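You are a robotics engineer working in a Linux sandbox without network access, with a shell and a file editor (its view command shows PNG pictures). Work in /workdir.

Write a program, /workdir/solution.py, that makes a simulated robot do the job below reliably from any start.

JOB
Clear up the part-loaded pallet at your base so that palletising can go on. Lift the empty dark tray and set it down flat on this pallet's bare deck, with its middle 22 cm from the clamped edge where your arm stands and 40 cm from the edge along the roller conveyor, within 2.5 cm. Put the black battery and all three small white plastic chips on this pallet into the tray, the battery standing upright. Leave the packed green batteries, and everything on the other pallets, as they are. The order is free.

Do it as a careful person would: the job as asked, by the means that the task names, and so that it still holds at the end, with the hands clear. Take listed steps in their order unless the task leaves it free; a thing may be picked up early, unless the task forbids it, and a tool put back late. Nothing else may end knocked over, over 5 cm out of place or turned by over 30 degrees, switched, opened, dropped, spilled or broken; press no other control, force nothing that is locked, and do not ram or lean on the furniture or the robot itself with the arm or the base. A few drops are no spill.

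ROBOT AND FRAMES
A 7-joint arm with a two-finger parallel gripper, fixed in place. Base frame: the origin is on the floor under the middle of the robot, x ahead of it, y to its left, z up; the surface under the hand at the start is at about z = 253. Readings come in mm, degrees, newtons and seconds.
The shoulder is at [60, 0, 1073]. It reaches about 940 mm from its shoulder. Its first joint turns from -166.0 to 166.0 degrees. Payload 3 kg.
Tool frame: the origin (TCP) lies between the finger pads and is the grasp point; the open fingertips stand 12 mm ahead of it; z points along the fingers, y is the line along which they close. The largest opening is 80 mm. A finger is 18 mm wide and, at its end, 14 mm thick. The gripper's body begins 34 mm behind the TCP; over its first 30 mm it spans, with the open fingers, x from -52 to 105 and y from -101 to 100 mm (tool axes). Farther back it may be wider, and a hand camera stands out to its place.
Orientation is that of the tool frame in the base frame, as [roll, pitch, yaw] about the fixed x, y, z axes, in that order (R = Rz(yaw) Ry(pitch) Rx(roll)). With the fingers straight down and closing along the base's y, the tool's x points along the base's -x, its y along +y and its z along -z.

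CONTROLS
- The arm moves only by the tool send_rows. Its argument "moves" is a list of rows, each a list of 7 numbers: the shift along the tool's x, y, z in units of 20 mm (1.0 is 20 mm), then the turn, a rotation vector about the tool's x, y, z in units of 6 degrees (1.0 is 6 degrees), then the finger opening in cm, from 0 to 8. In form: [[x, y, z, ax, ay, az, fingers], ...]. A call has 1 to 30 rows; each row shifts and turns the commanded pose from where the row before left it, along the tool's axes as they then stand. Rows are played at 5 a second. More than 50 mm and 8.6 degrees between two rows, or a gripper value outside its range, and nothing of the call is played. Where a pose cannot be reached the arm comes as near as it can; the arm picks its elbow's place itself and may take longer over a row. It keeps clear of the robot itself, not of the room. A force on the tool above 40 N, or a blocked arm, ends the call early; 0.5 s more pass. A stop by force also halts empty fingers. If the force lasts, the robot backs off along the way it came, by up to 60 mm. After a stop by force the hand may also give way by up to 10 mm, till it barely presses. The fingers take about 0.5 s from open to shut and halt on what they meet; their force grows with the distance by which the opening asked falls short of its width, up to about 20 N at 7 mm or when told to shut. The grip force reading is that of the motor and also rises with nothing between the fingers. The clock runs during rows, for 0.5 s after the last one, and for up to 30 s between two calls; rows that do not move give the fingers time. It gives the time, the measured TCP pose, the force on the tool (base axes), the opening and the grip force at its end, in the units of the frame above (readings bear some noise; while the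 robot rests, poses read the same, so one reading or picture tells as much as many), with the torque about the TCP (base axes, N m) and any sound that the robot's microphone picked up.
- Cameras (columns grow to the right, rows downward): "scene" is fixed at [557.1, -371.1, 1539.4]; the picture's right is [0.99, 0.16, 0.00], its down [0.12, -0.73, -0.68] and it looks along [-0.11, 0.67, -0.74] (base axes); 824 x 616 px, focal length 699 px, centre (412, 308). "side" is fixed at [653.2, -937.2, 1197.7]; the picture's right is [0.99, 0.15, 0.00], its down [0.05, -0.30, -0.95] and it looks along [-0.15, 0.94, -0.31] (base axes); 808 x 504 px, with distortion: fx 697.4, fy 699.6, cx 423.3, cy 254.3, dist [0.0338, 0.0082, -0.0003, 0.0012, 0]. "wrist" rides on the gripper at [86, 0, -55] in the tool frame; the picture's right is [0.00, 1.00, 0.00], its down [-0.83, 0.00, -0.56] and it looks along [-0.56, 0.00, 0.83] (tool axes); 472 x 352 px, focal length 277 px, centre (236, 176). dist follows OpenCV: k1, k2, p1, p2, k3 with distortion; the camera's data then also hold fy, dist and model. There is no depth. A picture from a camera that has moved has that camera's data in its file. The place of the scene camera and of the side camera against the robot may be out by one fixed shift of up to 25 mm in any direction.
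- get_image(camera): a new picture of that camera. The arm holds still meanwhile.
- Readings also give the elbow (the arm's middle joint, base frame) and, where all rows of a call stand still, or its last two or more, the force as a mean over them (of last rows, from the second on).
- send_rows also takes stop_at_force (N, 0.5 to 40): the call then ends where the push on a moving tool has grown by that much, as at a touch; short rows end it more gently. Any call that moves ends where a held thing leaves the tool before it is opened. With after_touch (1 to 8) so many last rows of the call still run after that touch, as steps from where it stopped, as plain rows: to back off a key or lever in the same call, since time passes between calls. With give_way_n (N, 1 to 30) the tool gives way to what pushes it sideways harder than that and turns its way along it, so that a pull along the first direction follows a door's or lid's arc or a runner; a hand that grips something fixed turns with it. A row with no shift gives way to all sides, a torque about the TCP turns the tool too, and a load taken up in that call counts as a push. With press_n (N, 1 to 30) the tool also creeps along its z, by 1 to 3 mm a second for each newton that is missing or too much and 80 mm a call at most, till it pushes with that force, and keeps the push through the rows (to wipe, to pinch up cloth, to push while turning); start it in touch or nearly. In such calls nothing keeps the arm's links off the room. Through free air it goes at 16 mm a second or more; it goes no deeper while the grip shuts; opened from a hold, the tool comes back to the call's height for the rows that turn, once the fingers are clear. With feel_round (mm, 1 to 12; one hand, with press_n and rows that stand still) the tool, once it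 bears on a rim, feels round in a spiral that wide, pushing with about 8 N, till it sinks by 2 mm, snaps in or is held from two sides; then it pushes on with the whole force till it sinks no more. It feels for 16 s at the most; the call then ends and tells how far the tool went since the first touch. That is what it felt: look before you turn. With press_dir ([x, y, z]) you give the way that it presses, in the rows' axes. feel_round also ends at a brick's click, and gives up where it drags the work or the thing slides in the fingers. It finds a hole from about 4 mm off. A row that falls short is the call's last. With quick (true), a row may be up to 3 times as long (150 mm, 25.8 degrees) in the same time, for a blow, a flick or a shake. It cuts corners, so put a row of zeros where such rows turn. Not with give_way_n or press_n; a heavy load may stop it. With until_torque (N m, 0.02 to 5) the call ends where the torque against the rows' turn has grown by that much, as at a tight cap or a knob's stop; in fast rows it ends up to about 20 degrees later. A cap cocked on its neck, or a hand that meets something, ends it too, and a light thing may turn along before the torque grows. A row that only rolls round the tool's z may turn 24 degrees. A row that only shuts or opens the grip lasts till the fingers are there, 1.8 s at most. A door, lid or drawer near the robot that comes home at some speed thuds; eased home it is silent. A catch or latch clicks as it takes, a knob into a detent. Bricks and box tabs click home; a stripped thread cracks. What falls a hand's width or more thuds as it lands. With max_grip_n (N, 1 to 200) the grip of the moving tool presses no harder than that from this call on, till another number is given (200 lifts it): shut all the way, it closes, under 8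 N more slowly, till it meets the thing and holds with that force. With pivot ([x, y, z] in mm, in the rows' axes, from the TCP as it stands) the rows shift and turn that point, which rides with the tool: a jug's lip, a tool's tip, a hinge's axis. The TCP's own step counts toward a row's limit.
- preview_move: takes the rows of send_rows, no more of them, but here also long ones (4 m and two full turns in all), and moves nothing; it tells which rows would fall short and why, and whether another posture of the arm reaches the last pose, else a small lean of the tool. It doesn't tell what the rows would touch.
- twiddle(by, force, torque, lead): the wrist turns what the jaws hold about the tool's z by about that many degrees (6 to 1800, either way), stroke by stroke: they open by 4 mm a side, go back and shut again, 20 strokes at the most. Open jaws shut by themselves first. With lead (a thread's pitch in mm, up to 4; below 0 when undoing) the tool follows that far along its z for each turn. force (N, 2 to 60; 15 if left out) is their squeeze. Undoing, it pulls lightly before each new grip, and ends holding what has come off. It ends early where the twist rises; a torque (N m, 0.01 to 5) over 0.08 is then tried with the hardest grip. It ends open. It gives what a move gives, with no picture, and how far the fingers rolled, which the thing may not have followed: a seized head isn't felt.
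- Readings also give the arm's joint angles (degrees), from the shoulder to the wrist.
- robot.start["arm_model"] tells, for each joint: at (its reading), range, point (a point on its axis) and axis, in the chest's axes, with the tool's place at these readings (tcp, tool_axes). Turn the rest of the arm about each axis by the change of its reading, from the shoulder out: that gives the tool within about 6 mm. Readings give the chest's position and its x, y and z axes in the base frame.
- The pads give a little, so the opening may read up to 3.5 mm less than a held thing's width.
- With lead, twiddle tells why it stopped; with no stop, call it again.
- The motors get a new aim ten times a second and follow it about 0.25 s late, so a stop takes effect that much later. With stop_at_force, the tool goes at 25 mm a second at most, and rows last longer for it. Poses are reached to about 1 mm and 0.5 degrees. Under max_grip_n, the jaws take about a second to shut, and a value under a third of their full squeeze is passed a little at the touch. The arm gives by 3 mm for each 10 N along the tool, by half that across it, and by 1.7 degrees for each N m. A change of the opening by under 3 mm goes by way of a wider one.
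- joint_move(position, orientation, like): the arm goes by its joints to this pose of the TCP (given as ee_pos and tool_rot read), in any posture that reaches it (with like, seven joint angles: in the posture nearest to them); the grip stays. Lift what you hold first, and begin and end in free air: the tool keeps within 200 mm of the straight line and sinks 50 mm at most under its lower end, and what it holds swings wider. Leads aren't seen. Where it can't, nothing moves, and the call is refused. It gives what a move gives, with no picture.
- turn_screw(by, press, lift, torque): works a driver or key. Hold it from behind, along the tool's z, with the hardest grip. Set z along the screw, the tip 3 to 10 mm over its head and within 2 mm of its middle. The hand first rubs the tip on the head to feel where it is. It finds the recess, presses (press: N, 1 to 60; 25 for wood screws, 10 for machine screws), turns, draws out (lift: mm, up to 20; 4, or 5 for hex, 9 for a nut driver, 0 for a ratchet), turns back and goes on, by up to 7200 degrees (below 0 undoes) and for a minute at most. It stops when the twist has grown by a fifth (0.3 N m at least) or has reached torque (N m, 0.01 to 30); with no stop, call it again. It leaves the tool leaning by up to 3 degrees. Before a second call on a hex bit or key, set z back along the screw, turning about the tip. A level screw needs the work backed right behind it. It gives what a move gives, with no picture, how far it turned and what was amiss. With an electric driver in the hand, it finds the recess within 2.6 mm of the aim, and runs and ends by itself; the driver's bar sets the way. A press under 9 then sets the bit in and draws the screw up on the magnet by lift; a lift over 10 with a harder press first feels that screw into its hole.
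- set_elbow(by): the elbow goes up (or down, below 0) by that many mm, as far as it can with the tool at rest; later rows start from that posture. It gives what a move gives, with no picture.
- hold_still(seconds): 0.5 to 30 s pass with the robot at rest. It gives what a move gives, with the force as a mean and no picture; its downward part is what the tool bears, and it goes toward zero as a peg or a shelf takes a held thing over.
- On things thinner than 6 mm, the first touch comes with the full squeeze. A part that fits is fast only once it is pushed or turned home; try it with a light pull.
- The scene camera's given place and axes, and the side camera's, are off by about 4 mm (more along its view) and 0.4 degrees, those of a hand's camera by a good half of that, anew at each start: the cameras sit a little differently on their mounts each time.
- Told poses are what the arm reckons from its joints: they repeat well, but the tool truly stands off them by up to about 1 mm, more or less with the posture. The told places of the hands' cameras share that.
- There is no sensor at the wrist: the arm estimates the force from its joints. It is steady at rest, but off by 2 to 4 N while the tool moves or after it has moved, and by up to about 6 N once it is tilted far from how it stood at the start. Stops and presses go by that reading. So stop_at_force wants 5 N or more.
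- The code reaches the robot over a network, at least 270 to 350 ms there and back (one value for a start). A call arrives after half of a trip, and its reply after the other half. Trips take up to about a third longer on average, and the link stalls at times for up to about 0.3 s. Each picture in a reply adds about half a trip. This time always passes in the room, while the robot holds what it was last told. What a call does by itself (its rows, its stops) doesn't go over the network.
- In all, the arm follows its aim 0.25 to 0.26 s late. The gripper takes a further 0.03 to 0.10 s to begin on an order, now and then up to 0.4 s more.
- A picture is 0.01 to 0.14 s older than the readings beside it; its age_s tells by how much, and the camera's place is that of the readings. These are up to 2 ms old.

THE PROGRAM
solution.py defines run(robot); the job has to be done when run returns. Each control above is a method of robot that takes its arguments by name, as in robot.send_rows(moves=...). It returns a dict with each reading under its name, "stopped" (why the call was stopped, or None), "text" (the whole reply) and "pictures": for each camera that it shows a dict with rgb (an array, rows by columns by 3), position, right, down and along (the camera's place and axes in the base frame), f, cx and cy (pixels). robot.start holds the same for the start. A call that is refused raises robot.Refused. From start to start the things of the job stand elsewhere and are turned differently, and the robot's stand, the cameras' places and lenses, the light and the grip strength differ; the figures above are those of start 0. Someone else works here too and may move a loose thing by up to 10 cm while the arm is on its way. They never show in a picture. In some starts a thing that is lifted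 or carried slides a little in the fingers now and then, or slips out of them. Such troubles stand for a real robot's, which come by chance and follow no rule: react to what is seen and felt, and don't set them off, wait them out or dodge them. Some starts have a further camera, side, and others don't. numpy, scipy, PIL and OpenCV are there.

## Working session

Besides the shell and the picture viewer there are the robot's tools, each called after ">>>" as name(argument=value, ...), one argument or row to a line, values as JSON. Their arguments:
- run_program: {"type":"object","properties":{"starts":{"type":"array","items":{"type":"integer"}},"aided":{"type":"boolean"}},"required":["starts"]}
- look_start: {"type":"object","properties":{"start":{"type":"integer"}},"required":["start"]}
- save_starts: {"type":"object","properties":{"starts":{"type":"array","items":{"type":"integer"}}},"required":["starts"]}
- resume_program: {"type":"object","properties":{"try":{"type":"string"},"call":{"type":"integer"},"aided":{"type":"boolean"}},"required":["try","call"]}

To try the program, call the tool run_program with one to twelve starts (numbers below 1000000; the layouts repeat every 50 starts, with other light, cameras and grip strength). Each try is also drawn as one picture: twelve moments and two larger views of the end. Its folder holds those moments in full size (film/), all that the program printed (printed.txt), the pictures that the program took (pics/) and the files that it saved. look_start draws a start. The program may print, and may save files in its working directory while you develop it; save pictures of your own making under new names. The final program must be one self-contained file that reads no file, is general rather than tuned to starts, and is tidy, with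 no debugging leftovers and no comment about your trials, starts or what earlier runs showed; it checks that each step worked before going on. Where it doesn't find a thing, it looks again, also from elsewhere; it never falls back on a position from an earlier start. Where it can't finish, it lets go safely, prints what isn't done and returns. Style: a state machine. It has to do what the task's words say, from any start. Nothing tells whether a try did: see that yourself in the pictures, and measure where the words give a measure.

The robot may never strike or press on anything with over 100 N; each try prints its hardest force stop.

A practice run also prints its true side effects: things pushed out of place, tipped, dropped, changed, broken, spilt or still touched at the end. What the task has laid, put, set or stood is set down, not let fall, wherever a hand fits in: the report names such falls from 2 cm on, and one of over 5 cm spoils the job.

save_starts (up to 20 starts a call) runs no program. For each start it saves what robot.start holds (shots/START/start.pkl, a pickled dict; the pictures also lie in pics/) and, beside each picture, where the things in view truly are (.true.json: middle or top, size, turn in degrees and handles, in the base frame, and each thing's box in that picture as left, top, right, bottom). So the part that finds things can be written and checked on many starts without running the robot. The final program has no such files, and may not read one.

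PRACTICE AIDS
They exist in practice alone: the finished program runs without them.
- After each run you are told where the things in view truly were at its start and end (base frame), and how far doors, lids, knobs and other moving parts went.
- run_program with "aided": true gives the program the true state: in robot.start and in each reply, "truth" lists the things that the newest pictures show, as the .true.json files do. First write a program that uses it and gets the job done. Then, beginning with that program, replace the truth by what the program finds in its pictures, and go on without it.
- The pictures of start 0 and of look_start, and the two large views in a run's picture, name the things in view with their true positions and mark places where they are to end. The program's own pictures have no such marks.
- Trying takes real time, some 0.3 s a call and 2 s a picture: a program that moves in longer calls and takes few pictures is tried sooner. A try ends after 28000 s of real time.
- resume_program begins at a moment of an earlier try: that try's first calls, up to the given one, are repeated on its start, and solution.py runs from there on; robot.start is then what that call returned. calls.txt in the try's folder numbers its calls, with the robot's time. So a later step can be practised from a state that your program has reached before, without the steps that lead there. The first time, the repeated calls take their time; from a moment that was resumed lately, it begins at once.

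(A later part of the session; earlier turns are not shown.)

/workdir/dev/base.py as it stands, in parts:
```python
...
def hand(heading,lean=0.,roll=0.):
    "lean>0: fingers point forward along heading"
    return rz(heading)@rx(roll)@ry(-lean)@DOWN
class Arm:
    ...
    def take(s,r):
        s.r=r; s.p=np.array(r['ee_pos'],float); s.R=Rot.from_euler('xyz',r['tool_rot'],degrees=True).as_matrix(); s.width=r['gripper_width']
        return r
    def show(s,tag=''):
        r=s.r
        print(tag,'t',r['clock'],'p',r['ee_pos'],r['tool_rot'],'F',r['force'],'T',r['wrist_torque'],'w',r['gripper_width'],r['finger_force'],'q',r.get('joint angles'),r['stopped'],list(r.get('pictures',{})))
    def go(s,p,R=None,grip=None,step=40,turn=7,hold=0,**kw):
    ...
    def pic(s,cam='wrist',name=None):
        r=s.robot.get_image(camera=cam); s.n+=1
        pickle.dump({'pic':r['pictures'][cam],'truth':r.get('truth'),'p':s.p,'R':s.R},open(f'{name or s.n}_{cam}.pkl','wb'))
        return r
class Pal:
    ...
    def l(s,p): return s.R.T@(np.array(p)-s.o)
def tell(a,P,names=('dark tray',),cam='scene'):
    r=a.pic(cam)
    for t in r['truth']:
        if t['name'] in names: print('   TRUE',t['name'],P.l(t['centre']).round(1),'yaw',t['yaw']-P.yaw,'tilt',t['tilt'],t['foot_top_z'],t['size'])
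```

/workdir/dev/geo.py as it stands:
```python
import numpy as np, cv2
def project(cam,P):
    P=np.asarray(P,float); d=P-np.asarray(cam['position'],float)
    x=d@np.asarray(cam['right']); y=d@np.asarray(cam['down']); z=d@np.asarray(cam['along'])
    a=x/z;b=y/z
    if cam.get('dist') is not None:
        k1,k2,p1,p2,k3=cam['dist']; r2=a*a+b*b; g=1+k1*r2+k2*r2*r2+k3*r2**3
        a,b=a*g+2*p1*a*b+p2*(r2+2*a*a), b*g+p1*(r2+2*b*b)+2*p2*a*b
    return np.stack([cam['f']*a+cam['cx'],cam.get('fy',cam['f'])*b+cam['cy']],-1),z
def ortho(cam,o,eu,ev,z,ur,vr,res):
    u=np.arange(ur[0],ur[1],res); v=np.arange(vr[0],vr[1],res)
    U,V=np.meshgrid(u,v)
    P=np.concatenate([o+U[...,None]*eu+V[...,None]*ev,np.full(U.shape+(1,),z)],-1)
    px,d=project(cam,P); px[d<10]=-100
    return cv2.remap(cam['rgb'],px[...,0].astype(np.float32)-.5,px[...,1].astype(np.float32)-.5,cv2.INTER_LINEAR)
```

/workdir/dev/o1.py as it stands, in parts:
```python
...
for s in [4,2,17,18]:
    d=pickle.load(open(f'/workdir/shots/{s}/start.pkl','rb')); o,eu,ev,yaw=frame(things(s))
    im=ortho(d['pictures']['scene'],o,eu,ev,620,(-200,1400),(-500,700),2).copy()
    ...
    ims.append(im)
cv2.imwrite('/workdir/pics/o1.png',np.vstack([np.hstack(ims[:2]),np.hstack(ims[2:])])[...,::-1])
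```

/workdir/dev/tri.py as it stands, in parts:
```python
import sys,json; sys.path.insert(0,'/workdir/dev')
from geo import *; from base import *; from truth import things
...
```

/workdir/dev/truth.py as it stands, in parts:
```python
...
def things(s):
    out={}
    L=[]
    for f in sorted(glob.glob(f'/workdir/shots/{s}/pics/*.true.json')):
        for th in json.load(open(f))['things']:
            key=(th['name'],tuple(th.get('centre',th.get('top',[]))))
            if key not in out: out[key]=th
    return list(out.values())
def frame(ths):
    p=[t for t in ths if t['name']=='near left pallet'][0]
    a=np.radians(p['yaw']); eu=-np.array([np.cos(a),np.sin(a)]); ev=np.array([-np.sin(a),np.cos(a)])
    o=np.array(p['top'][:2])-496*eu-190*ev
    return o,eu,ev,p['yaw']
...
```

View /workdir/pics/a.png

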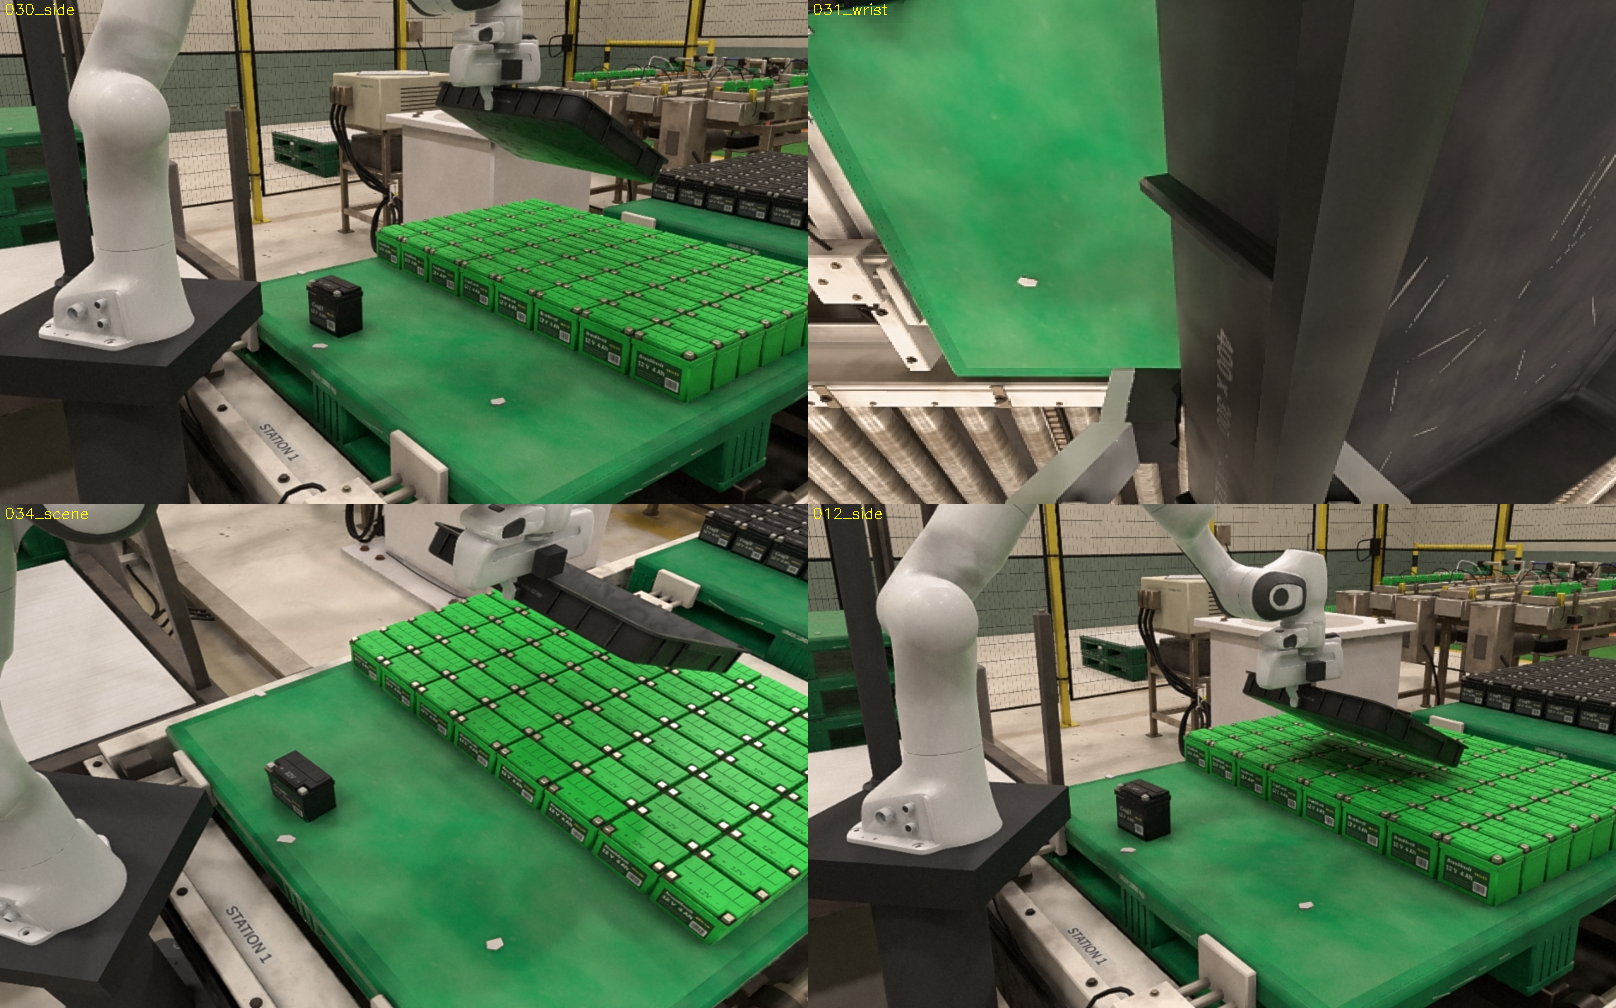

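```bash
cd /workdir; cat > dev/o2.py <<'E'
import sys; sys.path.insert(0,'/workdir/dev')
from geo import *; from truth import *; from base import *
ims=[]
for s in [10,11,8,37,16,17,4,19,32]:
    d=pickle.load(open(f'/workdir/shots/{s}/start.pkl','rb')); P=Pal(things(s))
    cam=d['pictures']['scene']
    o,eu,ev,yaw=frame(things(s))
    # shift estimate is ignored; ortho at plate height in base frame
    im=ortho(cam,np.zeros(2),np.array([0,1.]),np.array([1.,0]),750,(-350,450),(-300,400),1.5).copy()
    f=lambda x,y:(int((y+350)/1.5),int((x+300)/1.5))
    cv2.rectangle(im,f(-200,-131),f(165,220),(255,255,0),1)
    cv2.putText(im,str(s),(5,20),0,.7,(255,255,0),2)
    ims.append(im)
cv2.imwrite('/workdir/pics/o1.png',np.vstack([np.hstack(ims[i:i+3]) for i in (0,3,6)])[...,::-1])
E
python3 dev/o2.py
```

```text
(no output)
```

View /workdir/pics/o1.png

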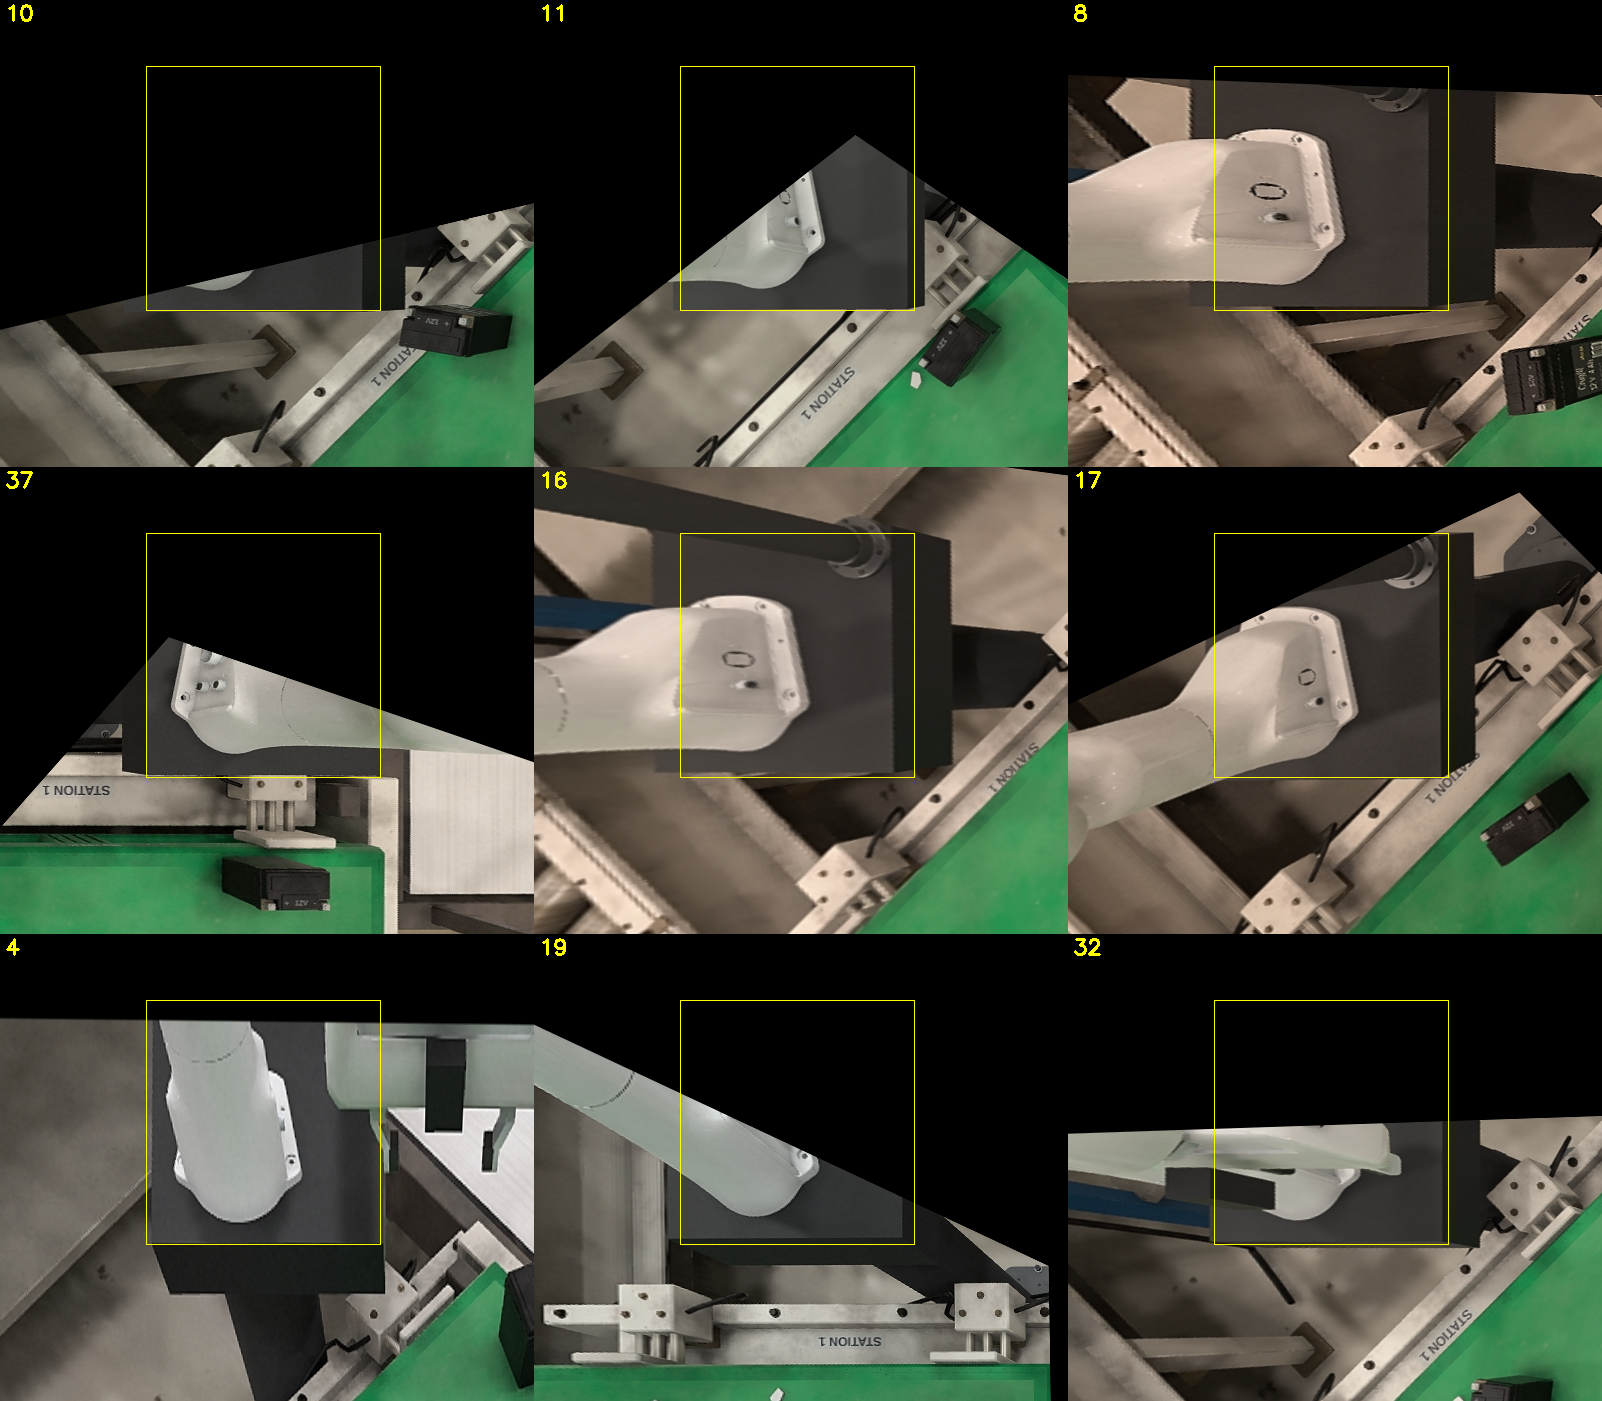

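```bash
cd /workdir; cat > dev/e4.py <<'E'
def run(robot):
    a=Arm(robot); tr=robot.start['truth']
    P=Pal(tr); H=lambda h,l=0,r=0: hand(P.yaw+h,l,r)
    a.go(P.b(170,280,1060),H(0,-24)); a.pic(name='s1')
    a.go(P.b(170,760,1060),H(0,-24)); a.pic(name='s2')
    a.go(P.b(400,530,1020),H(0,-8)); a.show('trayview'); a.pic(name='s3')
    # chip
    c=[t for t in tr if t['name']=='plastic chip' and t['size'][0]==26][0]; p=P.l(c['centre']); h=(c['yaw']-P.yaw+90+20)%180-90-20
    a.go(P.b(p[0],p[1],800),H(h),grip=45); a.go(P.b(p[0],p[1],700),H(h),hold=1); a.pic(name='c1')
    a.go(P.b(p[0],p[1],640),H(h),step=20); a.show('pre')
    a.go(P.b(p[0],p[1],627),H(h),step=2,stop_at_force=6); a.show('touch')
    a.go(a.p+[0,0,.5],grip=0,hold=4); a.show('shut'); print(a.r['text'].split('chest')[0][-200:])
    a.go(a.p+[0,0,15],H(h),step=5,hold=2); a.show('lifted'); a.pic(name='c2'); tell(a,P,('plastic chip',),'wrist')
    a.go(a.p+[0,0,-14],H(h),step=5); a.go(a.p,grip=45,hold=3); a.go(P.b(p[0],p[1],800),H(h),grip=80)
    # battery
    b=[t for t in tr if t['name']=='battery'][0]; p=P.l(b['centre']); h=(b['yaw']-P.yaw+90-20)%180-90+20
    a.go(P.b(p[0],p[1],830),H(h)); a.pic(name='b1'); a.go(P.b(p[0],p[1],750),H(h)); a.pic(name='b2'); a.show('over')
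    a.go(P.b(p[0],p[1],688),H(h),step=5,stop_at_force=10); a.show('down')
    a.go(a.p,grip=0,hold=4); a.show('shut')
    a.go(a.p+[0,0,15],H(h),step=3,hold=3); a.show('lifted'); tell(a,P,('battery',),'wrist')
    a.take(robot.hold_still(seconds=8)); a.show('held'); tell(a,P,('battery',),'wrist')
    a.go(a.p+[0,0,-22],H(h),step=2,stop_at_force=6); a.show('set'); tell(a,P,('battery',),'wrist')
    a.go(a.p,grip=80,hold=3); a.show('open'); a.go(P.b(p[0],p[1],820),H(h))
    # tray
    a.go(P.b(413,530,820),H(-90),grip=50); a.pic(name='t1')
    a.go(P.b(413,530,724),H(-90),step=15,hold=1); a.show('down')
    a.go(a.p,grip=0,hold=4); a.show('shut')
    a.go(P.b(413,530,900),H(-90),step=8,hold=4); a.show('lift'); tell(a,P,cam='wrist')
    a.go(P.b(413,530,950),H(-90),step=8,hold=4); a.show('lift'); tell(a,P,cam='wrist')
    a.go(P.b(300,530,950),H(-90),step=12); a.go(P.b(413,530,950),H(-90),step=12,hold=4); a.show('moved'); tell(a,P,cam='wrist')
    a.go(P.b(413,530,860),H(-90),step=8); a.show('low'); tell(a,P,cam='wrist')
    a.go(P.b(385,530,790),H(-90),step=5); a.show('low'); tell(a,P,cam='wrist')
    a.go(P.b(380,530,724),H(-90),step=5); a.show('low'); tell(a,P,cam='wrist')
    a.go(a.p,grip=50,hold=3); a.go(a.p+[0,0,100]); tell(a,P,cam='wrist')
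E
sed -i 's/\(.\)def run/\1def run/' dev/e4.py; (cat dev/base.py; echo; cat dev/e4.py; cat <<'E'
_run=run
def run(robot):
    import io,contextlib
    f=io.StringIO()
    try:
        with contextlib.redirect_stdout(f): _run(robot)
    finally: open('log.txt','w').write(f.getvalue())
E
) > solution.py
```

```text
(no output)
```

>>> run_program(
  starts=[1,2,3,4,7,9],
  aided=true,
)

```text
start 1: the program ran to its end; ended at 103 s after 52 calls; force stops 0; side effects: none; picture: runs/006_start1/film.png
truly, at the start (base frame, mm): dark tray middle [679.0, 537.0, 730.0], turned -45.0 degrees; near left pallet top [441.0, 252.0, 620.0], turned -45.0 degrees; plastic chip middle [266.0, 635.0, 622.0], turned -23.0 degrees; plastic chip middle [598.0, 72.0, 622.0], turned 16.0 degrees; plastic chip middle [130.0, 416.0, 622.0], turned 2.0 degrees; battery middle [202.0, 481.0, 667.0], turned 19.0 degrees
truly, at the end (base frame, mm): dark tray middle [657.0, 515.0, 730.0], turned -45.0 degrees; near left pallet top [441.0, 252.0, 620.0], turned -45.0 degrees; plastic chip middle [266.0, 635.0, 622.0], turned -23.0 degrees; plastic chip middle [598.0, 71.0, 622.0], turned 15.0 degrees; plastic chip middle [130.0, 416.0, 622.0], turned 2.0 degrees; battery middle [202.0, 481.0, 667.0], turned 19.0 degrees; light green battery middle [566.0, 484.0, 662.0], turned -45.0 degrees; light green battery middle [647.0, 403.0, 662.0], turned -45.0 degrees; light green battery middle [485.0, 565.0, 662.0], turned -45.0 degrees; light green battery middle [728.0, 322.0, 662.0], turned -45.0 degrees; light green battery middle [536.0, 614.0, 662.0], turned -45.0 degrees; pallet middle [661.0, 471.0, 550.0], turned -45.0 degrees; light green battery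 middle [586.0, 665.0, 662.0], turned -45.0 degrees; light green battery middle [404.0, 646.0, 662.0], turned -45.0 degrees; light green battery middle [455.0, 695.0, 662.0], turned -45.0 degrees; light green battery middle [809.0, 241.0, 662.0], turned -45.0 degrees
truly, parts that move: pallet clamp slides from 0 (shut) to 45 (open) mm: -0.2 at the start, -0.2 to -0.2 on the way, -0.2 at the end

start 2: the program ran to its end; ended at 104 s after 52 calls; force stops 0; side effects: none; picture: runs/006_start2/film.png
truly, at the start (base frame, mm): dark tray middle [714.0, 573.0, 730.0], turned -45.0 degrees; near left pallet top [477.0, 287.0, 620.0], turned -45.0 degrees; plastic chip middle [372.0, 372.0, 622.0], turned -94.0 degrees; plastic chip middle [501.0, 190.0, 622.0], turned 161.0 degrees; plastic chip middle [178.0, 574.0, 622.0], turned -33.0 degrees; battery middle [109.0, 518.0, 667.0], turned 171.0 degrees
truly, at the end (base frame, mm): dark tray middle [691.0, 552.0, 730.0], turned -45.0 degrees; near left pallet top [477.0, 287.0, 620.0], turned -45.0 degrees; plastic chip middle [372.0, 372.0, 622.0], turned -94.0 degrees; plastic chip middle [501.0, 190.0, 622.0], turned 162.0 degrees; plastic chip middle [178.0, 574.0, 622.0], turned -33.0 degrees; battery middle [110.0, 518.0, 667.0], turned 171.0 degrees; light green battery middle [601.0, 519.0, 662.0], turned -45.0 degrees; light green battery middle [682.0, 439.0, 662.0], turned -45.0 degrees; light green battery middle [520.0, 600.0, 662.0], turned -45.0 degrees; light green battery middle [763.0, 358.0, 662.0], turned -45.0 degrees; light green battery middle [571.0, 650.0, 662.0], turned -45.0 degrees; pallet middle [696.0, 507.0, 550.0], turned -45.0 degrees; light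 green battery middle [814.0, 407.0, 662.0], turned -45.0 degrees; light green battery middle [621.0, 701.0, 662.0], turned -45.0 degrees; light green battery middle [864.0, 458.0, 662.0], turned -45.0 degrees; light green battery middle [753.0, 669.0, 662.0], turned -45.0 degrees
truly, parts that move: pallet clamp slides from 0 (shut) to 45 (open) mm: -0.2 at the start, -0.2 to -0.2 on the way, -0.2 at the end

start 3: the program ran to its end; ended at 104 s after 52 calls; force stops 0; side effects: none; picture: runs/006_start3/film.png
truly, at the start (base frame, mm): dark tray middle [749.0, 467.0, 730.0], turned -45.0 degrees; near left pallet top [512.0, 181.0, 620.0], turned -45.0 degrees; plastic chip middle [529.0, 173.0, 622.0], turned -5.0 degrees; plastic chip middle [587.0, 113.0, 622.0], turned 39.0 degrees; plastic chip middle [375.0, 472.0, 622.0], turned 64.0 degrees; battery middle [237.0, 453.0, 667.0], turned 115.0 degrees
truly, at the end (base frame, mm): dark tray middle [728.0, 444.0, 730.0], turned -45.0 degrees; near left pallet top [512.0, 181.0, 620.0], turned -45.0 degrees; plastic chip middle [529.0, 173.0, 622.0], turned -5.0 degrees; plastic chip middle [587.0, 113.0, 622.0], turned 39.0 degrees; plastic chip middle [375.0, 472.0, 622.0], turned 64.0 degrees; battery middle [238.0, 454.0, 667.0], turned 115.0 degrees; light green battery middle [555.0, 494.0, 662.0], turned -45.0 degrees; light green battery middle [799.0, 252.0, 662.0], turned -45.0 degrees; light green battery middle [607.0, 544.0, 662.0], turned -45.0 degrees; pallet middle [731.0, 401.0, 550.0], turned -45.0 degrees; light green battery middle [849.0, 301.0, 662.0], turned -45.0 degrees; light green battery middle [656.0, 595.0, 662.0], turned -45.0 degrees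; light green battery middle [475.0, 575.0, 662.0], turned -45.0 degrees; light green battery middle [899.0, 352.0, 662.0], turned -45.0 degrees; light green battery middle [526.0, 625.0, 662.0], turned -45.0 degrees; light green battery middle [880.0, 171.0, 662.0], turned -45.0 degrees
truly, parts that move: pallet clamp slides from 0 (shut) to 45 (open) mm: -0.2 at the start, -0.2 to -0.2 on the way, -0.2 at the end

start 4: the program ran to its end; ended at 103 s after 52 calls; force stops 0; side effects: none; picture: runs/006_start4/film.png
truly, at the start (base frame, mm): dark tray middle [750.0, 467.0, 730.0], turned -45.0 degrees; near left pallet top [512.0, 181.0, 620.0], turned -45.0 degrees; plastic chip middle [495.0, 255.0, 622.0], turned 105.0 degrees; plastic chip middle [554.0, 186.0, 622.0], turned 45.0 degrees; plastic chip middle [276.0, 530.0, 622.0], turned 126.0 degrees; battery middle [203.0, 452.0, 667.0], turned -159.0 degrees; light green battery middle [637.0, 413.0, 662.0], turned -45.0 degrees; light green battery middle [556.0, 494.0, 662.0], turned -45.0 degrees
truly, at the end (base frame, mm): dark tray middle [727.0, 445.0, 730.0], turned -45.0 degrees; near left pallet top [512.0, 181.0, 620.0], turned -45.0 degrees; plastic chip middle [495.0, 255.0, 622.0], turned 105.0 degrees; plastic chip middle [554.0, 186.0, 622.0], turned 44.0 degrees; plastic chip middle [276.0, 530.0, 622.0], turned 126.0 degrees; battery middle [203.0, 453.0, 667.0], turned -159.0 degrees; light green battery middle [637.0, 413.0, 662.0], turned -45.0 degrees; light green battery middle [718.0, 332.0, 662.0], turned -45.0 degrees; light green battery middle [556.0, 494.0, 662.0], turned -45.0 degrees; light green battery middle [799.0, 251.0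, 662.0], turned -45.0 degrees; light green battery middle [607.0, 544.0, 662.0], turned -45.0 degrees; pallet middle [731.0, 400.0, 550.0], turned -45.0 degrees; light green battery middle [850.0, 301.0, 662.0], turned -45.0 degrees; light green battery middle [657.0, 594.0, 662.0], turned -45.0 degrees; light green battery middle [475.0, 575.0, 662.0], turned -45.0 degrees; light green battery middle [899.0, 352.0, 662.0], turned -45.0 degrees
truly, parts that move: pallet clamp slides from 0 (shut) to 45 (open) mm: -0.2 at the start, -0.2 to -0.2 on the way, -0.2 at the end

start 7: the program ran to its end; ended at 107 s after 52 calls; force stops 0; side effects: none; picture: runs/006_start7/film.png
truly, at the start (base frame, mm): dark tray middle [860.0, -100.0, 730.0], turned -90.0 degrees; near left pallet top [490.0, -134.0, 620.0], turned -90.0 degrees; plastic chip middle [556.0, -49.0, 622.0], turned -169.0 degrees; plastic chip middle [533.0, -297.0, 622.0], turned 92.0 degrees; plastic chip middle [355.0, 341.0, 622.0], turned 75.0 degrees; battery middle [477.0, 126.0, 667.0], turned 140.0 degrees; light green battery middle [742.0, 285.0, 662.0], turned -90.0 degrees; pallet clamp middle [277.0, 210.0, 581.0], slid to -0.2 (shut 0.0, open 45.0); light green battery middle [742.0, 171.0, 662.0], turned -90.0 degrees
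truly, at the end (base frame, mm): dark tray middle [827.0, -101.0, 730.0], turned -90.0 degrees; near left pallet top [490.0, -134.0, 620.0], turned -90.0 degrees; plastic chip middle [556.0, -49.0, 622.0], turned -169.0 degrees; plastic chip middle [533.0, -298.0, 622.0], turned 92.0 degrees; plastic chip middle [355.0, 341.0, 622.0], turned 75.0 degrees; battery middle [478.0, 126.0, 667.0], turned 140.0 degrees; light green battery middle [742.0, 56.0, 662.0], turned -90.0 degrees; light green battery middle [743.0, -287.0, 662.0], turned -90.0 degrees; light green battery middle [814.0, 55.0, 662.0], turned -90.0 degrees; pallet middle [800.0, -134.0, 550.0], turned -90.0 degrees; light green battery middle [813.0, -288.0, 662.0], turned -90.0 degrees; light green battery middle [885.0, 56.0, 662.0], turned -90.0 degrees; light green battery middle [884.0, -287.0, 662.0], turned -90.0 degrees; light green battery middle [742.0, 171.0, 662.0], turned -90.0 degrees; light green battery middle [814.0, 170.0, 662.0], turned -90.0 degrees; light green battery middle [743.0, -402.0, 662.0], turned -90.0 degrees
truly, parts that move: pallet clamp slides from 0 (shut) to 45 (open) mm: -0.2 at the start, -0.2 to -0.2 on the way, -0.2 at the end

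start 9: the program ran to its end; ended at 85 s after 52 calls; force stops 1, the hardest at 40 N; side effects: none; picture: runs/006_start9/film.png
truly, at the start (base frame, mm): dark tray middle [714.0, 502.0, 730.0], turned -45.0 degrees; near left pallet top [477.0, 217.0, 620.0], turned -45.0 degrees; plastic chip middle [238.0, 545.0, 622.0], turned 86.0 degrees; plastic chip middle [568.0, 170.0, 622.0], turned -140.0 degrees; plastic chip middle [373.0, 533.0, 622.0], turned 78.0 degrees; battery middle [241.0, 443.0, 667.0], turned -30.0 degrees; light green battery middle [520.0, 530.0, 662.0], turned -45.0 degrees
truly, at the end (base frame, mm): dark tray middle [714.0, 502.0, 730.0], turned -45.0 degrees; near left pallet top [477.0, 217.0, 620.0], turned -45.0 degrees; plastic chip middle [238.0, 545.0, 622.0], turned 86.0 degrees; plastic chip middle [568.0, 171.0, 622.0], turned -140.0 degrees; plastic chip middle [373.0, 533.0, 622.0], turned 78.0 degrees; battery middle [241.0, 443.0, 667.0], turned -30.0 degrees; light green battery middle [601.0, 449.0, 662.0], turned -45.0 degrees; light green battery middle [520.0, 530.0, 662.0], turned -45.0 degrees; light green battery middle [682.0, 368.0, 662.0], turned -45.0 degrees; light green battery middle [571.0, 579.0, 662.0], turned -45.0 degrees; light green battery middle [439.0, 611.0, 662.0], turned -45.0 degrees; light green battery middle [621.0, 630.0, 662.0], turned -45.0 degrees; light green battery middle [763.0, 287.0, 662.0], turned -45.0 degrees; light green battery middle [490.0, 660.0, 662.0], turned -45.0 degrees; pallet middle [696.0, 436.0, 550.0], turned -45.0 degrees; light green battery middle [672.0, 679.0, 662.0], turned -45.0 degrees
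truly, parts that move: pallet clamp slides from 0 (shut) to 45 (open) mm: -0.2 at the start, -0.2 to -0.2 on the way, -0.2 at the end
```

```bash
cd /workdir; cat runs/006_start1/log.txt | cut -c1-230; for s in 2 3 4 7; do echo == $s; grep -E "^(touch|shut|lifted|held|lift|moved)|TRUE (dark|batt)" runs/006_start$s/log.txt | sed -E 's/ q \[[^]]*\]//; s/ T \[[^]]*\]//; s/\[-?1(79|80)[^]]*\]//; s/\[(416|103).*//' | cut -c1-110; done; echo == 9; grep -v "TRUE plast" runs/006_start9/log.txt | cut -c1-260 | tail -26 | head -14
```

```text
trayview t 9.3 p [566.1, 423.4, 1018.0] [179.8, -8.4, -135.1] F [-1.7, 0.5, -0.8] T [-0.05, -0.26, 0.08] w 79.9 0.0 q [26.5, 28.3, 16.9, 86.4, -8.4, 74.9, 0.0] None []
pre t 16.7 p [598.8, 72.0, 640.2] [-179.8, -0.1, -163.9] F [-1.2, 0.7, -0.6] T [0.04, -0.14, 0.22] w 44.9 0.1 q [5.8, 51.2, 1.1, 117.2, -5.3, 11.7, -4.4] None []
touch t 18.8 p [598.0, 71.5, 632.9] [179.7, 0.0, -164.3] F [0.0, 2.2, 1.0] T [-0.14, 0.02, 0.18] w 44.9 0.1 q [5.2, 52.3, 1.6, 116.7, -5.0, 11.1, -4.6] stopped in row 7: the force on the tool changed by as much as was asked; the c
shut t 20.9 p [598.1, 71.4, 633.0] [179.7, 0.0, -164.3] F [0.2, 1.8, 0.9] T [-0.1, -0.01, 0.16] w 16.3 44.1 q [5.1, 52.3, 1.6, 116.7, -5.0, 11.1, -4.7] None []
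.1, -0.01, 0.16]
gripper_width: 16.3
finger_force: 44.1
joint angles: [5.1, 52.3, 1.6, 116.7, -5.0, 11.1, -4.7]
elbow: [359.1, 29.0, 1200.8]
joints allow a turn about the tool's z of: [170.0, -240.0]

lifted t 22.7 p [597.7, 71.2, 648.6] [180.0, -0.3, -163.8] F [0.9, 0.8, -1.9] T [-0.09, 0.1, 0.01] w 16.3 43.8 q [5.4, 49.8, 1.4, 118.1, -5.3, 12.4, -4.8] None []
   TRUE plastic chip [337.1 890.6 622. ] yaw -68.0 tilt 0 [620.0, 624.0] [29.0, 18.0, 4.0]
   TRUE plastic chip [173. 257. 638.] yaw -30.0 tilt 2 [636.0, 640.0] [26.0, 18.0, 4.0]
   TRUE plastic chip [ 86.1 831.9 622. ] yaw -43.0 tilt 0 [620.0, 624.0] [29.0, 18.0, 4.0]
over t 34.7 p [201.9, 481.0, 750.2] [179.6, -0.2, -161.0] F [0.4, 0.3, 0.2] T [0.08, 0.05, 0.16] w 79.9 0.0 q [59.8, 31.0, 10.8, 133.7, -18.4, 16.4, 67.8] None []
down t 38.7 p [201.7, 481.1, 687.3] [-179.8, 0.1, -161.0] F [0.1, 1.1, -0.5] T [0.0, -0.04, 0.16] w 79.9 0.1 q [64.6, 41.1, 5.6, 129.0, -20.9, 10.9, 70.4] None []
shut t 40.7 p [201.9, 480.9, 687.6] [-179.9, 0.1, -161.0] F [0.7, 3.4, -0.7] T [-0.17, -0.11, 0.1] w 64.9 44.4 q [64.6, 41.0, 5.6, 129.1, -20.9, 10.8, 70.3] None []
lifted t 43.2 p [201.5, 481.2, 702.1] [-179.8, 0.1, -161.0] F [-0.9, 0.3, -15.5] T [0.03, -0.1, 0.08] w 64.9 43.9 q [63.9, 38.6, 6.4, 130.2, -20.4, 12.2, 69.9] None []
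   TRUE battery [182.9 826.9 682. ] yaw -26.0 tilt 0 [635.0, 729.0] [103.0, 65.0, 94.0]
held t 52.5 p [201.5, 481.2, 702.1] [-179.8, 0.1, -161.0] F [-0.4, 0.4, -15.5] T [0.03, -0.01, 0.09] w 64.9 44.1 q [63.9, 38.6, 6.4, 130.2, -20.4, 12.2, 69.9] None []
   TRUE battery [182.9 826.9 682. ] yaw -26.0 tilt 0 [635.0, 729.0] [103.0, 65.0, 94.0]
set t 56.0 p [202.0, 481.7, 687.4] [180.0, -0.1, -160.9] F [-0.2, 1.1, -15.3] T [-0.04, 0.03, 0.1] w 64.9 44.0 q [64.3, 41.0, 5.8, 129.0, -20.5, 10.8, 69.8] stopped in row 11: the force on the tool changed by as much as was asked;
   TRUE battery [182.9 826.9 667. ] yaw -26.0 tilt 0 [620.0, 714.0] [103.0, 65.0, 94.0]
open t 58.4 p [201.6, 480.9, 687.6] [-180.0, -0.1, -161.0] F [-0.2, 1.5, -0.3] T [-0.08, 0.0, 0.1] w 79.9 0.1 q [64.4, 41.0, 5.8, 129.1, -20.5, 10.8, 69.9] None []
down t 65.9 p [575.4, 434.5, 724.3] [179.6, 0.3, 135.0] F [-1.0, 1.0, -1.3] T [-0.07, -0.12, 0.09] w 50.0 0.1 q [41.8, 52.2, -1.8, 93.5, 2.1, 33.9, 84.0] None []
shut t 68.1 p [575.3, 434.3, 724.4] [179.9, 0.3, 134.9] F [-1.2, 0.5, -0.9] T [-0.03, 0.04, 0.05] w 3.1 43.9 q [41.8, 52.2, -1.8, 93.4, 2.1, 34.3, 84.1] None []
lift t 74.2 p [574.2, 432.9, 900.1] [179.8, 0.0, 135.0] F [-0.1, 1.3, -7.3] T [-0.76, 0.55, 0.04] w 3.4 44.4 q [42.2, 32.4, -2.4, 98.5, 1.7, 49.0, 84.1] None []
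   TRUE dark tray [560.5 529.9 899. ] yaw -90.0 tilt 3 [866.0, 932.0] [416.0, 310.0, 50.0]
lift t 78.5 p [574.7, 433.9, 950.0] [179.8, 0.0, 135.0] F [-0.6, 0.7, -6.9] T [-0.56, 0.45, 0.07] w 3.4 43.5 q [42.3, 28.5, -2.5, 96.8, 1.4, 54.5, 84.3] None []
   TRUE dark tray [561.9 529.9 948. ] yaw -90.0 tilt 3 [915.0, 982.0] [416.0, 310.0, 50.0]
moved t 85.5 p [575.0, 433.7, 949.8] [179.6, 0.1, 135.1] F [-1.1, 0.8, -5.9] T [-0.61, 0.32, 0.15] w 3.7 44.0 q [41.9, 28.5, -2.0, 97.0, 1.2, 54.2, 84.3] None []
   TRUE dark tray [561.9 529.9 948. ] yaw -90.0 tilt 3 [915.0, 981.0] [416.0, 310.0, 50.0]
low t 89.2 p [574.9, 434.1, 860.6] [-179.8, 0.2, 135.0] F [-1.4, 0.6, -4.6] T [-0.63, 0.4, 0.16] w 3.7 44.0 q [41.8, 36.5, -1.9, 98.0, 1.3, 45.8, 84.4] None []
   TRUE dark tray [561.9 529.9 857. ] yaw -90.0 tilt 4 [822.0, 892.0] [416.0, 310.0, 50.0]
low t 93.8 p [553.9, 413.5, 789.9] [-179.8, -0.1, 135.0] F [0.3, 1.6, -6.0] T [-0.69, 0.61, 0.32] w 3.7 43.5 q [41.4, 40.1, -1.6, 104.4, 1.8, 35.7, 83.7] None []
   TRUE dark tray [532.2 529.9 786. ] yaw -90.0 tilt 3 [751.0, 822.0] [416.0, 310.0, 50.0]
low t 98.0 p [551.3, 410.1, 724.6] [179.5, 0.2, 135.0] F [-0.8, 0.5, -4.7] T [-0.49, 0.07, 0.29] w 3.1 44.2 q [41.5, 47.7, -1.6, 102.8, 2.1, 29.0, 83.5] None []
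   TRUE dark tray [528.  529.9 730. ] yaw -90.0 tilt 0 [705.0, 755.0] [416.0, 310.0, 50.0]
   TRUE dark tray [528.7 529.2 730. ] yaw -90.0 tilt 0 [705.0, 755.0] [416.0, 310.0, 50.0]
== 2
touch t 18.4 p [501.1, 190.3, 632.4]  F [0.1, -1.5, 1.3] w 45.0 0.1 stopped in row 7: the force on the tool ch
shut t 20.4 p [501.1, 190.4, 632.4]  F [-0.6, -1.7, 0.1] w 16.5 29.6 None []
lifted t 22.2 p [500.8, 190.3, 647.7]  F [0.9, -3.0, -1.5] w 16.5 30.1 None []
shut t 39.2 p [108.9, 518.0, 687.5]  F [1.9, -3.3, 6.8] w 65.1 29.7 None []
lifted t 41.6 p [109.3, 518.2, 703.1]  F [0.4, -1.1, -16.2] w 65.1 30.7 None []
   TRUE battery [ 93.8 918.8 682. ] yaw 126.0 tilt 0 [635.0, 730.0] 
held t 50.9 p [109.3, 518.2, 703.1]  F [0.7, -0.5, -16.1] w 65.1 29.7 None []
   TRUE battery [ 93.8 918.8 682. ] yaw 126.0 tilt 0 [635.0, 730.0] 
   TRUE battery [ 93.8 918.8 667. ] yaw 126.0 tilt 0 [620.0, 714.0] 
shut t 68.2 p [611.5, 467.9, 724.1]  F [0.9, -2.0, -0.3] w 3.0 30.4 None []
lift t 75.0 p [609.6, 469.0, 900.2]  F [0.1, 0.3, -8.1] w 8.1 29.8 None []
   TRUE dark tray [557.  532.1 862. ] yaw -90.0 tilt 17 [792.0, 932.0] 
lift t 78.4 p [610.5, 468.5, 949.5]  F [2.6, 0.4, -7.1] w 8.4 29.6 None []
   TRUE dark tray [557.  530.6 911. ] yaw -90.0 tilt 17 [840.0, 981.0] 
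moved t 85.3 p [610.2, 469.1, 950.9]  F [2.1, -1.3, -4.4] w 8.4 30.1 None []
   TRUE dark tray [556.3 532.8 910. ] yaw -90.0 tilt 18 [839.0, 982.0] 
   TRUE dark tray [556.3 529.9 818. ] yaw -90.0 tilt 18 [745.0, 892.0] 
   TRUE dark tray [532.9 532.1 762. ] yaw -90.0 tilt 13 [704.0, 820.0] 
   TRUE dark tray [530.1 532.1 730. ] yaw -90.0 tilt 0 [705.0, 755.0] 
   TRUE dark tray [528.7 532.1 730. ] yaw -90.0 tilt 0 [705.0, 755.0] 
== 3
touch t 18.2 p [586.8, 112.5, 632.1]  F [0.2, 1.0, 2.0] w 45.0 0.0 stopped in row 6: the force on the tool cha
shut t 20.2 p [586.9, 112.7, 632.1]  F [0.6, 0.9, 1.1] w 16.5 34.6 None []
lifted t 22.0 p [586.5, 112.9, 647.6]  F [0.5, -0.5, 0.6] w 16.5 34.4 None []
shut t 39.5 p [236.7, 452.4, 689.4]  F [-0.4, -3.5, 3.4] w 65.0 33.6 None []
lifted t 42.0 p [237.4, 452.7, 704.3]  F [0.4, 0.2, -17.4] w 65.0 33.9 None []
   TRUE battery [187.9 882.8 682. ] yaw 70.0 tilt 0 [635.0, 729.0] 
held t 51.4 p [237.4, 452.7, 704.4]  F [0.8, -0.1, -17.6] w 65.0 33.9 None []
   TRUE battery [187.9 882.8 682. ] yaw 70.0 tilt 0 [635.0, 729.0] 
   TRUE battery [187.9 882.8 667. ] yaw 70.0 tilt 0 [620.0, 715.0] 
shut t 68.9 p [646.1, 362.9, 724.1]  F [-0.6, -0.7, 1.5] w 2.9 34.0 None []
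lift t 74.9 p [644.5, 362.4, 900.0]  F [1.5, -1.1, -5.0] w 6.7 34.1 None []
   TRUE dark tray [558.4 530.6 873. ] yaw -90.0 tilt 13 [813.0, 933.0] 
lift t 78.5 p [645.3, 362.8, 949.4]  F [0.8, -1.7, -6.2] w 7.0 34.0 None []
   TRUE dark tray [559.1 531.4 920. ] yaw -90.0 tilt 14 [858.0, 981.0] 
moved t 86.3 p [646.2, 364.0, 949.9]  F [-0.8, -2.2, -4.3] w 7.2 33.8 None []
   TRUE dark tray [559.8 530.6 918. ] yaw -90.0 tilt 14 [855.0, 982.0] 
   TRUE dark tray [558.4 530.6 828. ] yaw -90.0 tilt 15 [765.0, 892.0] 
   TRUE dark tray [532.2 529.9 763. ] yaw -90.0 tilt 13 [704.0, 821.0] 
   TRUE dark tray [528.7 529.2 730. ] yaw -90.0 tilt 0 [705.0, 755.0] 
   TRUE dark tray [528.7 529.2 730. ] yaw -90.0 tilt 0 [705.0, 755.0] 
== 4
touch t 21.1 p [553.7, 185.6, 632.3]  F [-1.2, -2.0, 1.3] w 44.9 0.0 stopped in row 6: the force on the tool c
shut t 23.1 p [553.6, 185.5, 632.3]  F [-0.7, -2.0, -0.5] w 16.5 31.8 None []
lifted t 24.9 p [553.8, 185.5, 647.7]  F [-0.5, -0.9, -0.6] w 16.5 31.8 None []
shut t 42.2 p [203.1, 452.2, 687.4]  F [1.1, -1.8, 5.6] w 65.0 33.8 None []
lifted t 44.6 p [202.9, 452.1, 702.3]  F [0.1, -1.4, -14.2] w 65.0 34.4 None []
   TRUE battery [163.1 906.1 682. ] yaw -204.0 tilt 0 [635.0, 730.0] 
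held t 53.9 p [203.0, 452.2, 702.3]  F [-0.6, -1.2, -14.1] w 65.0 34.1 None []
   TRUE battery [163.1 906.1 682. ] yaw -204.0 tilt 0 [635.0, 729.0] 
   TRUE battery [163.8 906.8 667. ] yaw -204.0 tilt 0 [620.0, 714.0] 
shut t 69.9 p [645.7, 362.7, 724.2]  F [-0.7, -0.9, 0.9] w 2.9 33.8 None []
lift t 75.9 p [645.0, 362.0, 900.0]  F [-0.5, -0.2, -4.7] w 6.7 34.1 None []
   TRUE dark tray [559.1 529.9 873. ] yaw -90.0 tilt 13 [814.0, 931.0] 
lift t 79.4 p [645.0, 362.6, 949.9]  F [-0.5, -0.5, -7.3] w 7.0 33.9 None []
   TRUE dark tray [559.1 529.9 921. ] yaw -90.0 tilt 13 [861.0, 981.0] 
moved t 86.5 p [645.4, 362.7, 949.9]  F [0.1, -0.2, -5.1] w 7.0 33.8 None []
   TRUE dark tray [559.1 529.9 920. ] yaw -90.0 tilt 14 [858.0, 981.0] 
   TRUE dark tray [558.4 529.2 827. ] yaw -90.0 tilt 15 [764.0, 891.0] 
   TRUE dark tray [532.2 529.9 762. ] yaw -90.0 tilt 12 [704.0, 821.0] 
   TRUE dark tray [528.7 530.6 730. ] yaw -90.0 tilt 0 [705.0, 755.0] 
   TRUE dark tray [528.7 530.6 730. ] yaw -90.0 tilt 0 [705.0, 755.0] 
== 7
touch t 21.2 p [532.8, -297.0, 632.3]  F [0.4, 0.0, 5.3] w 45.0 0.3 stopped in row 6: the force on the tool ch
shut t 23.3 p [532.7, -297.1, 632.4]  F [0.5, -1.0, 2.8] w 16.5 36.0 None []
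lifted t 25.1 p [533.2, -297.4, 648.0]  F [0.5, 1.0, -0.7] w 16.5 36.0 None []
shut t 43.8 p [477.2, 125.9, 687.5]  F [3.2, 3.0, 0.7] w 65.1 36.0 None []
lifted t 46.3 p [477.4, 126.1, 703.2]  F [-0.4, 0.4, -13.6] w 65.1 36.6 None []
   TRUE battery [177. 756. 683.] yaw 140.0 tilt 0 [636.0, 730.0] 
held t 55.9 p [477.5, 126.2, 703.2]  F [-0.8, -0.9, -14.2] w 65.1 35.9 None []
   TRUE battery [177. 756. 683.] yaw 140.0 tilt 0 [636.0, 730.0] 
   TRUE battery [177. 756. 668.] yaw 140.0 tilt 0 [620.0, 715.0] 
shut t 71.2 p [713.3, -99.4, 724.2]  F [-0.1, -0.1, 1.1] w 3.0 35.4 None []
lift t 77.3 p [711.6, -99.7, 900.0]  F [0.7, -0.3, -5.8] w 6.0 36.1 None []
   TRUE dark tray [559. 529. 878.] yaw -90.0 tilt 10 [825.0, 931.0] 
lift t 80.8 p [713.2, -99.7, 949.1]  F [1.1, -0.6, -5.7] w 6.9 36.4 None []
   TRUE dark tray [560. 529. 922.] yaw -90.0 tilt 13 [863.0, 981.0] 
moved t 88.8 p [713.5, -99.9, 951.2]  F [0.1, 0.3, -6.1] w 6.9 36.0 None []
   TRUE dark tray [560. 529. 923.] yaw -90.0 tilt 13 [863.0, 984.0] 
   TRUE dark tray [559. 528. 830.] yaw -90.0 tilt 14 [768.0, 892.0] 
   TRUE dark tray [531. 529. 762.] yaw -90.0 tilt 13 [704.0, 820.0] 
   TRUE dark tray [528. 529. 730.] yaw -90.0 tilt 0 [705.0, 755.0] 
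   TRUE dark tray [527. 529. 730.] yaw -90.0 tilt 0 [705.0, 755.0] 
== 9
lifted t 23.9 p [568.1, 169.6, 648.5] [-179.8, -0.1, -139.9] F [0.0, -0.7, 0.8] T [-0.08, -0.01, -0.12] w 16.8 21.8 q [25.1, 49.6, -4.3, 119.3, 15.2, 11.7, -32.6] None []
over t 36.2 p [241.4, 442.4, 749.4] [-179.7, -0.1, -30.0] F [0.2, -0.3, 0.5] T [-0.09, -0.06, 0.07] w 79.8 0.0 q [53.9, 29.1, 10.1, 137.9, -21.4, 13.9, -66.4] None []
down t 40.1 p [240.4, 443.8, 688.0] [-179.8, -0.1, -30.0] F [-0.3, 1.6, 1.0] T [-0.27, -0.06, 0.1] w 79.8 0.1 q [59.3, 39.5, 4.5, 133.2, -22.5, 7.8, -64.9] None []
shut t 42.1 p [240.5, 443.3, 688.4] [-179.9, 0.3, -30.0] F [-0.2, -2.3, 1.1] T [0.12, -0.21, 0.08] w 65.1 22.1 q [58.5, 39.5, 5.1, 133.4, -22.4, 7.7, -65.3] None []
lifted t 44.5 p [240.1, 443.6, 703.2] [179.7, -0.3, -30.0] F [-0.4, -0.9, -13.9] T [-0.01, 0.06, 0.07] w 65.1 22.9 q [58.2, 36.8, 5.9, 134.4, -22.2, 9.9, -65.2] None []
   TRUE battery [181.5 822.7 682. ] yaw -75.0 tilt 1 [634.0, 730.0] [103.0, 65.0, 94.0]
held t 53.9 p [240.1, 443.6, 703.3] [179.7, -0.3, -30.0] F [0.1, -0.1, -14.9] T [-0.04, 0.08, 0.09] w 65.1 22.4 q [58.2, 36.8, 5.9, 134.4, -22.2, 9.9, -65.2] None []
   TRUE battery [181.5 822.7 682. ] yaw -75.0 tilt 1 [634.0, 730.0] [103.0, 65.0, 94.0]
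set t 57.1 p [240.5, 443.1, 689.0] [-179.8, 0.0, -30.0] F [0.1, 0.4, -13.8] T [-0.18, 0.07, 0.1] w 65.1 22.5 q [59.0, 39.3, 4.7, 133.5, -22.9, 7.8, -64.6] stopped in row 9: the force on the tool changed by as much as was asked; the commanded pose now lies on t
   TRUE battery [182.2 822.  668. ] yaw -75.0 tilt 0 [620.0, 715.0] [103.0, 65.0, 94.0]
open t 59.4 p [240.6, 443.1, 688.9] [-179.8, 0.0, -30.0] F [0.5, -0.6, 1.1] T [-0.04, 0.09, 0.13] w 80.1 0.0 q [59.0, 39.3, 4.7, 133.4, -23.0, 7.8, -64.6] None []
down t 67.9 p [551.4, 406.0, 820.8] [180.0, 0.2, 108.3] F [0.9, -0.4, 1.3] T [0.18, 0.02, 0.16] w 50.1 0.0 q [-21.4, 87.5, 82.9, 101.0, -89.0, 82.8, -208.9] None []
shut t 69.9 p [551.3, 406.0, 820.8] [180.0, 0.2, 108.3] F [1.0, 0.0, 0.9] T [0.15, 0.05, 0.17] w 0.0 16.9 q [-21.4, 87.5, 82.9, 101.0, -89.0, 82.8, -208.9] None []
lift t 71.0 p [551.3, 406.0, 820.8] [180.0, 0.2, 108.3] F [1.0, 0.1, 1.5] T [0.1, 0.05, 0.18] w 0.0 17.2 q [-21.4, 87.5, 82.9, 101.0, -89.0, 82.8, -208.9] None []
```

```bash
cd /workdir; cat > dev/pm.py <<'E'
import sys, pickle, cv2, numpy as np
out=sys.argv[1]; cols=int(sys.argv[2]); sc=float(sys.argv[3]); fs=sys.argv[4:]
ims=[]
for f in fs:
    d=pickle.load(open(f,'rb')); i=np.ascontiguousarray(d['pic']['rgb'][...,::-1])
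    i=cv2.resize(i,(int(472*sc),int(352*sc)),interpolation=cv2.INTER_CUBIC if sc>1 else cv2.INTER_AREA)
    ims.append(cv2.putText(i,f[5:-4],(4,12),0,0.4,(0,255,255),1))
while len(ims)%cols: ims.append(np.zeros_like(ims[0]))
cv2.imwrite(out,np.vstack([np.hstack(ims[i:i+cols]) for i in range(0,len(ims),cols)]))
E
python3 dev/pm.py pics/a.png 4 0.9 $(for s in 1 2 9; do for n in s1 s2 s3 t1; do echo runs/006_start$s/${n}_wrist.pkl; done; done; for s in 3 7; do for n in c1 c2 b1 b2; do echo runs/006_start$s/${n}_wrist.pkl; done; done)
```

```text
(no output)
```

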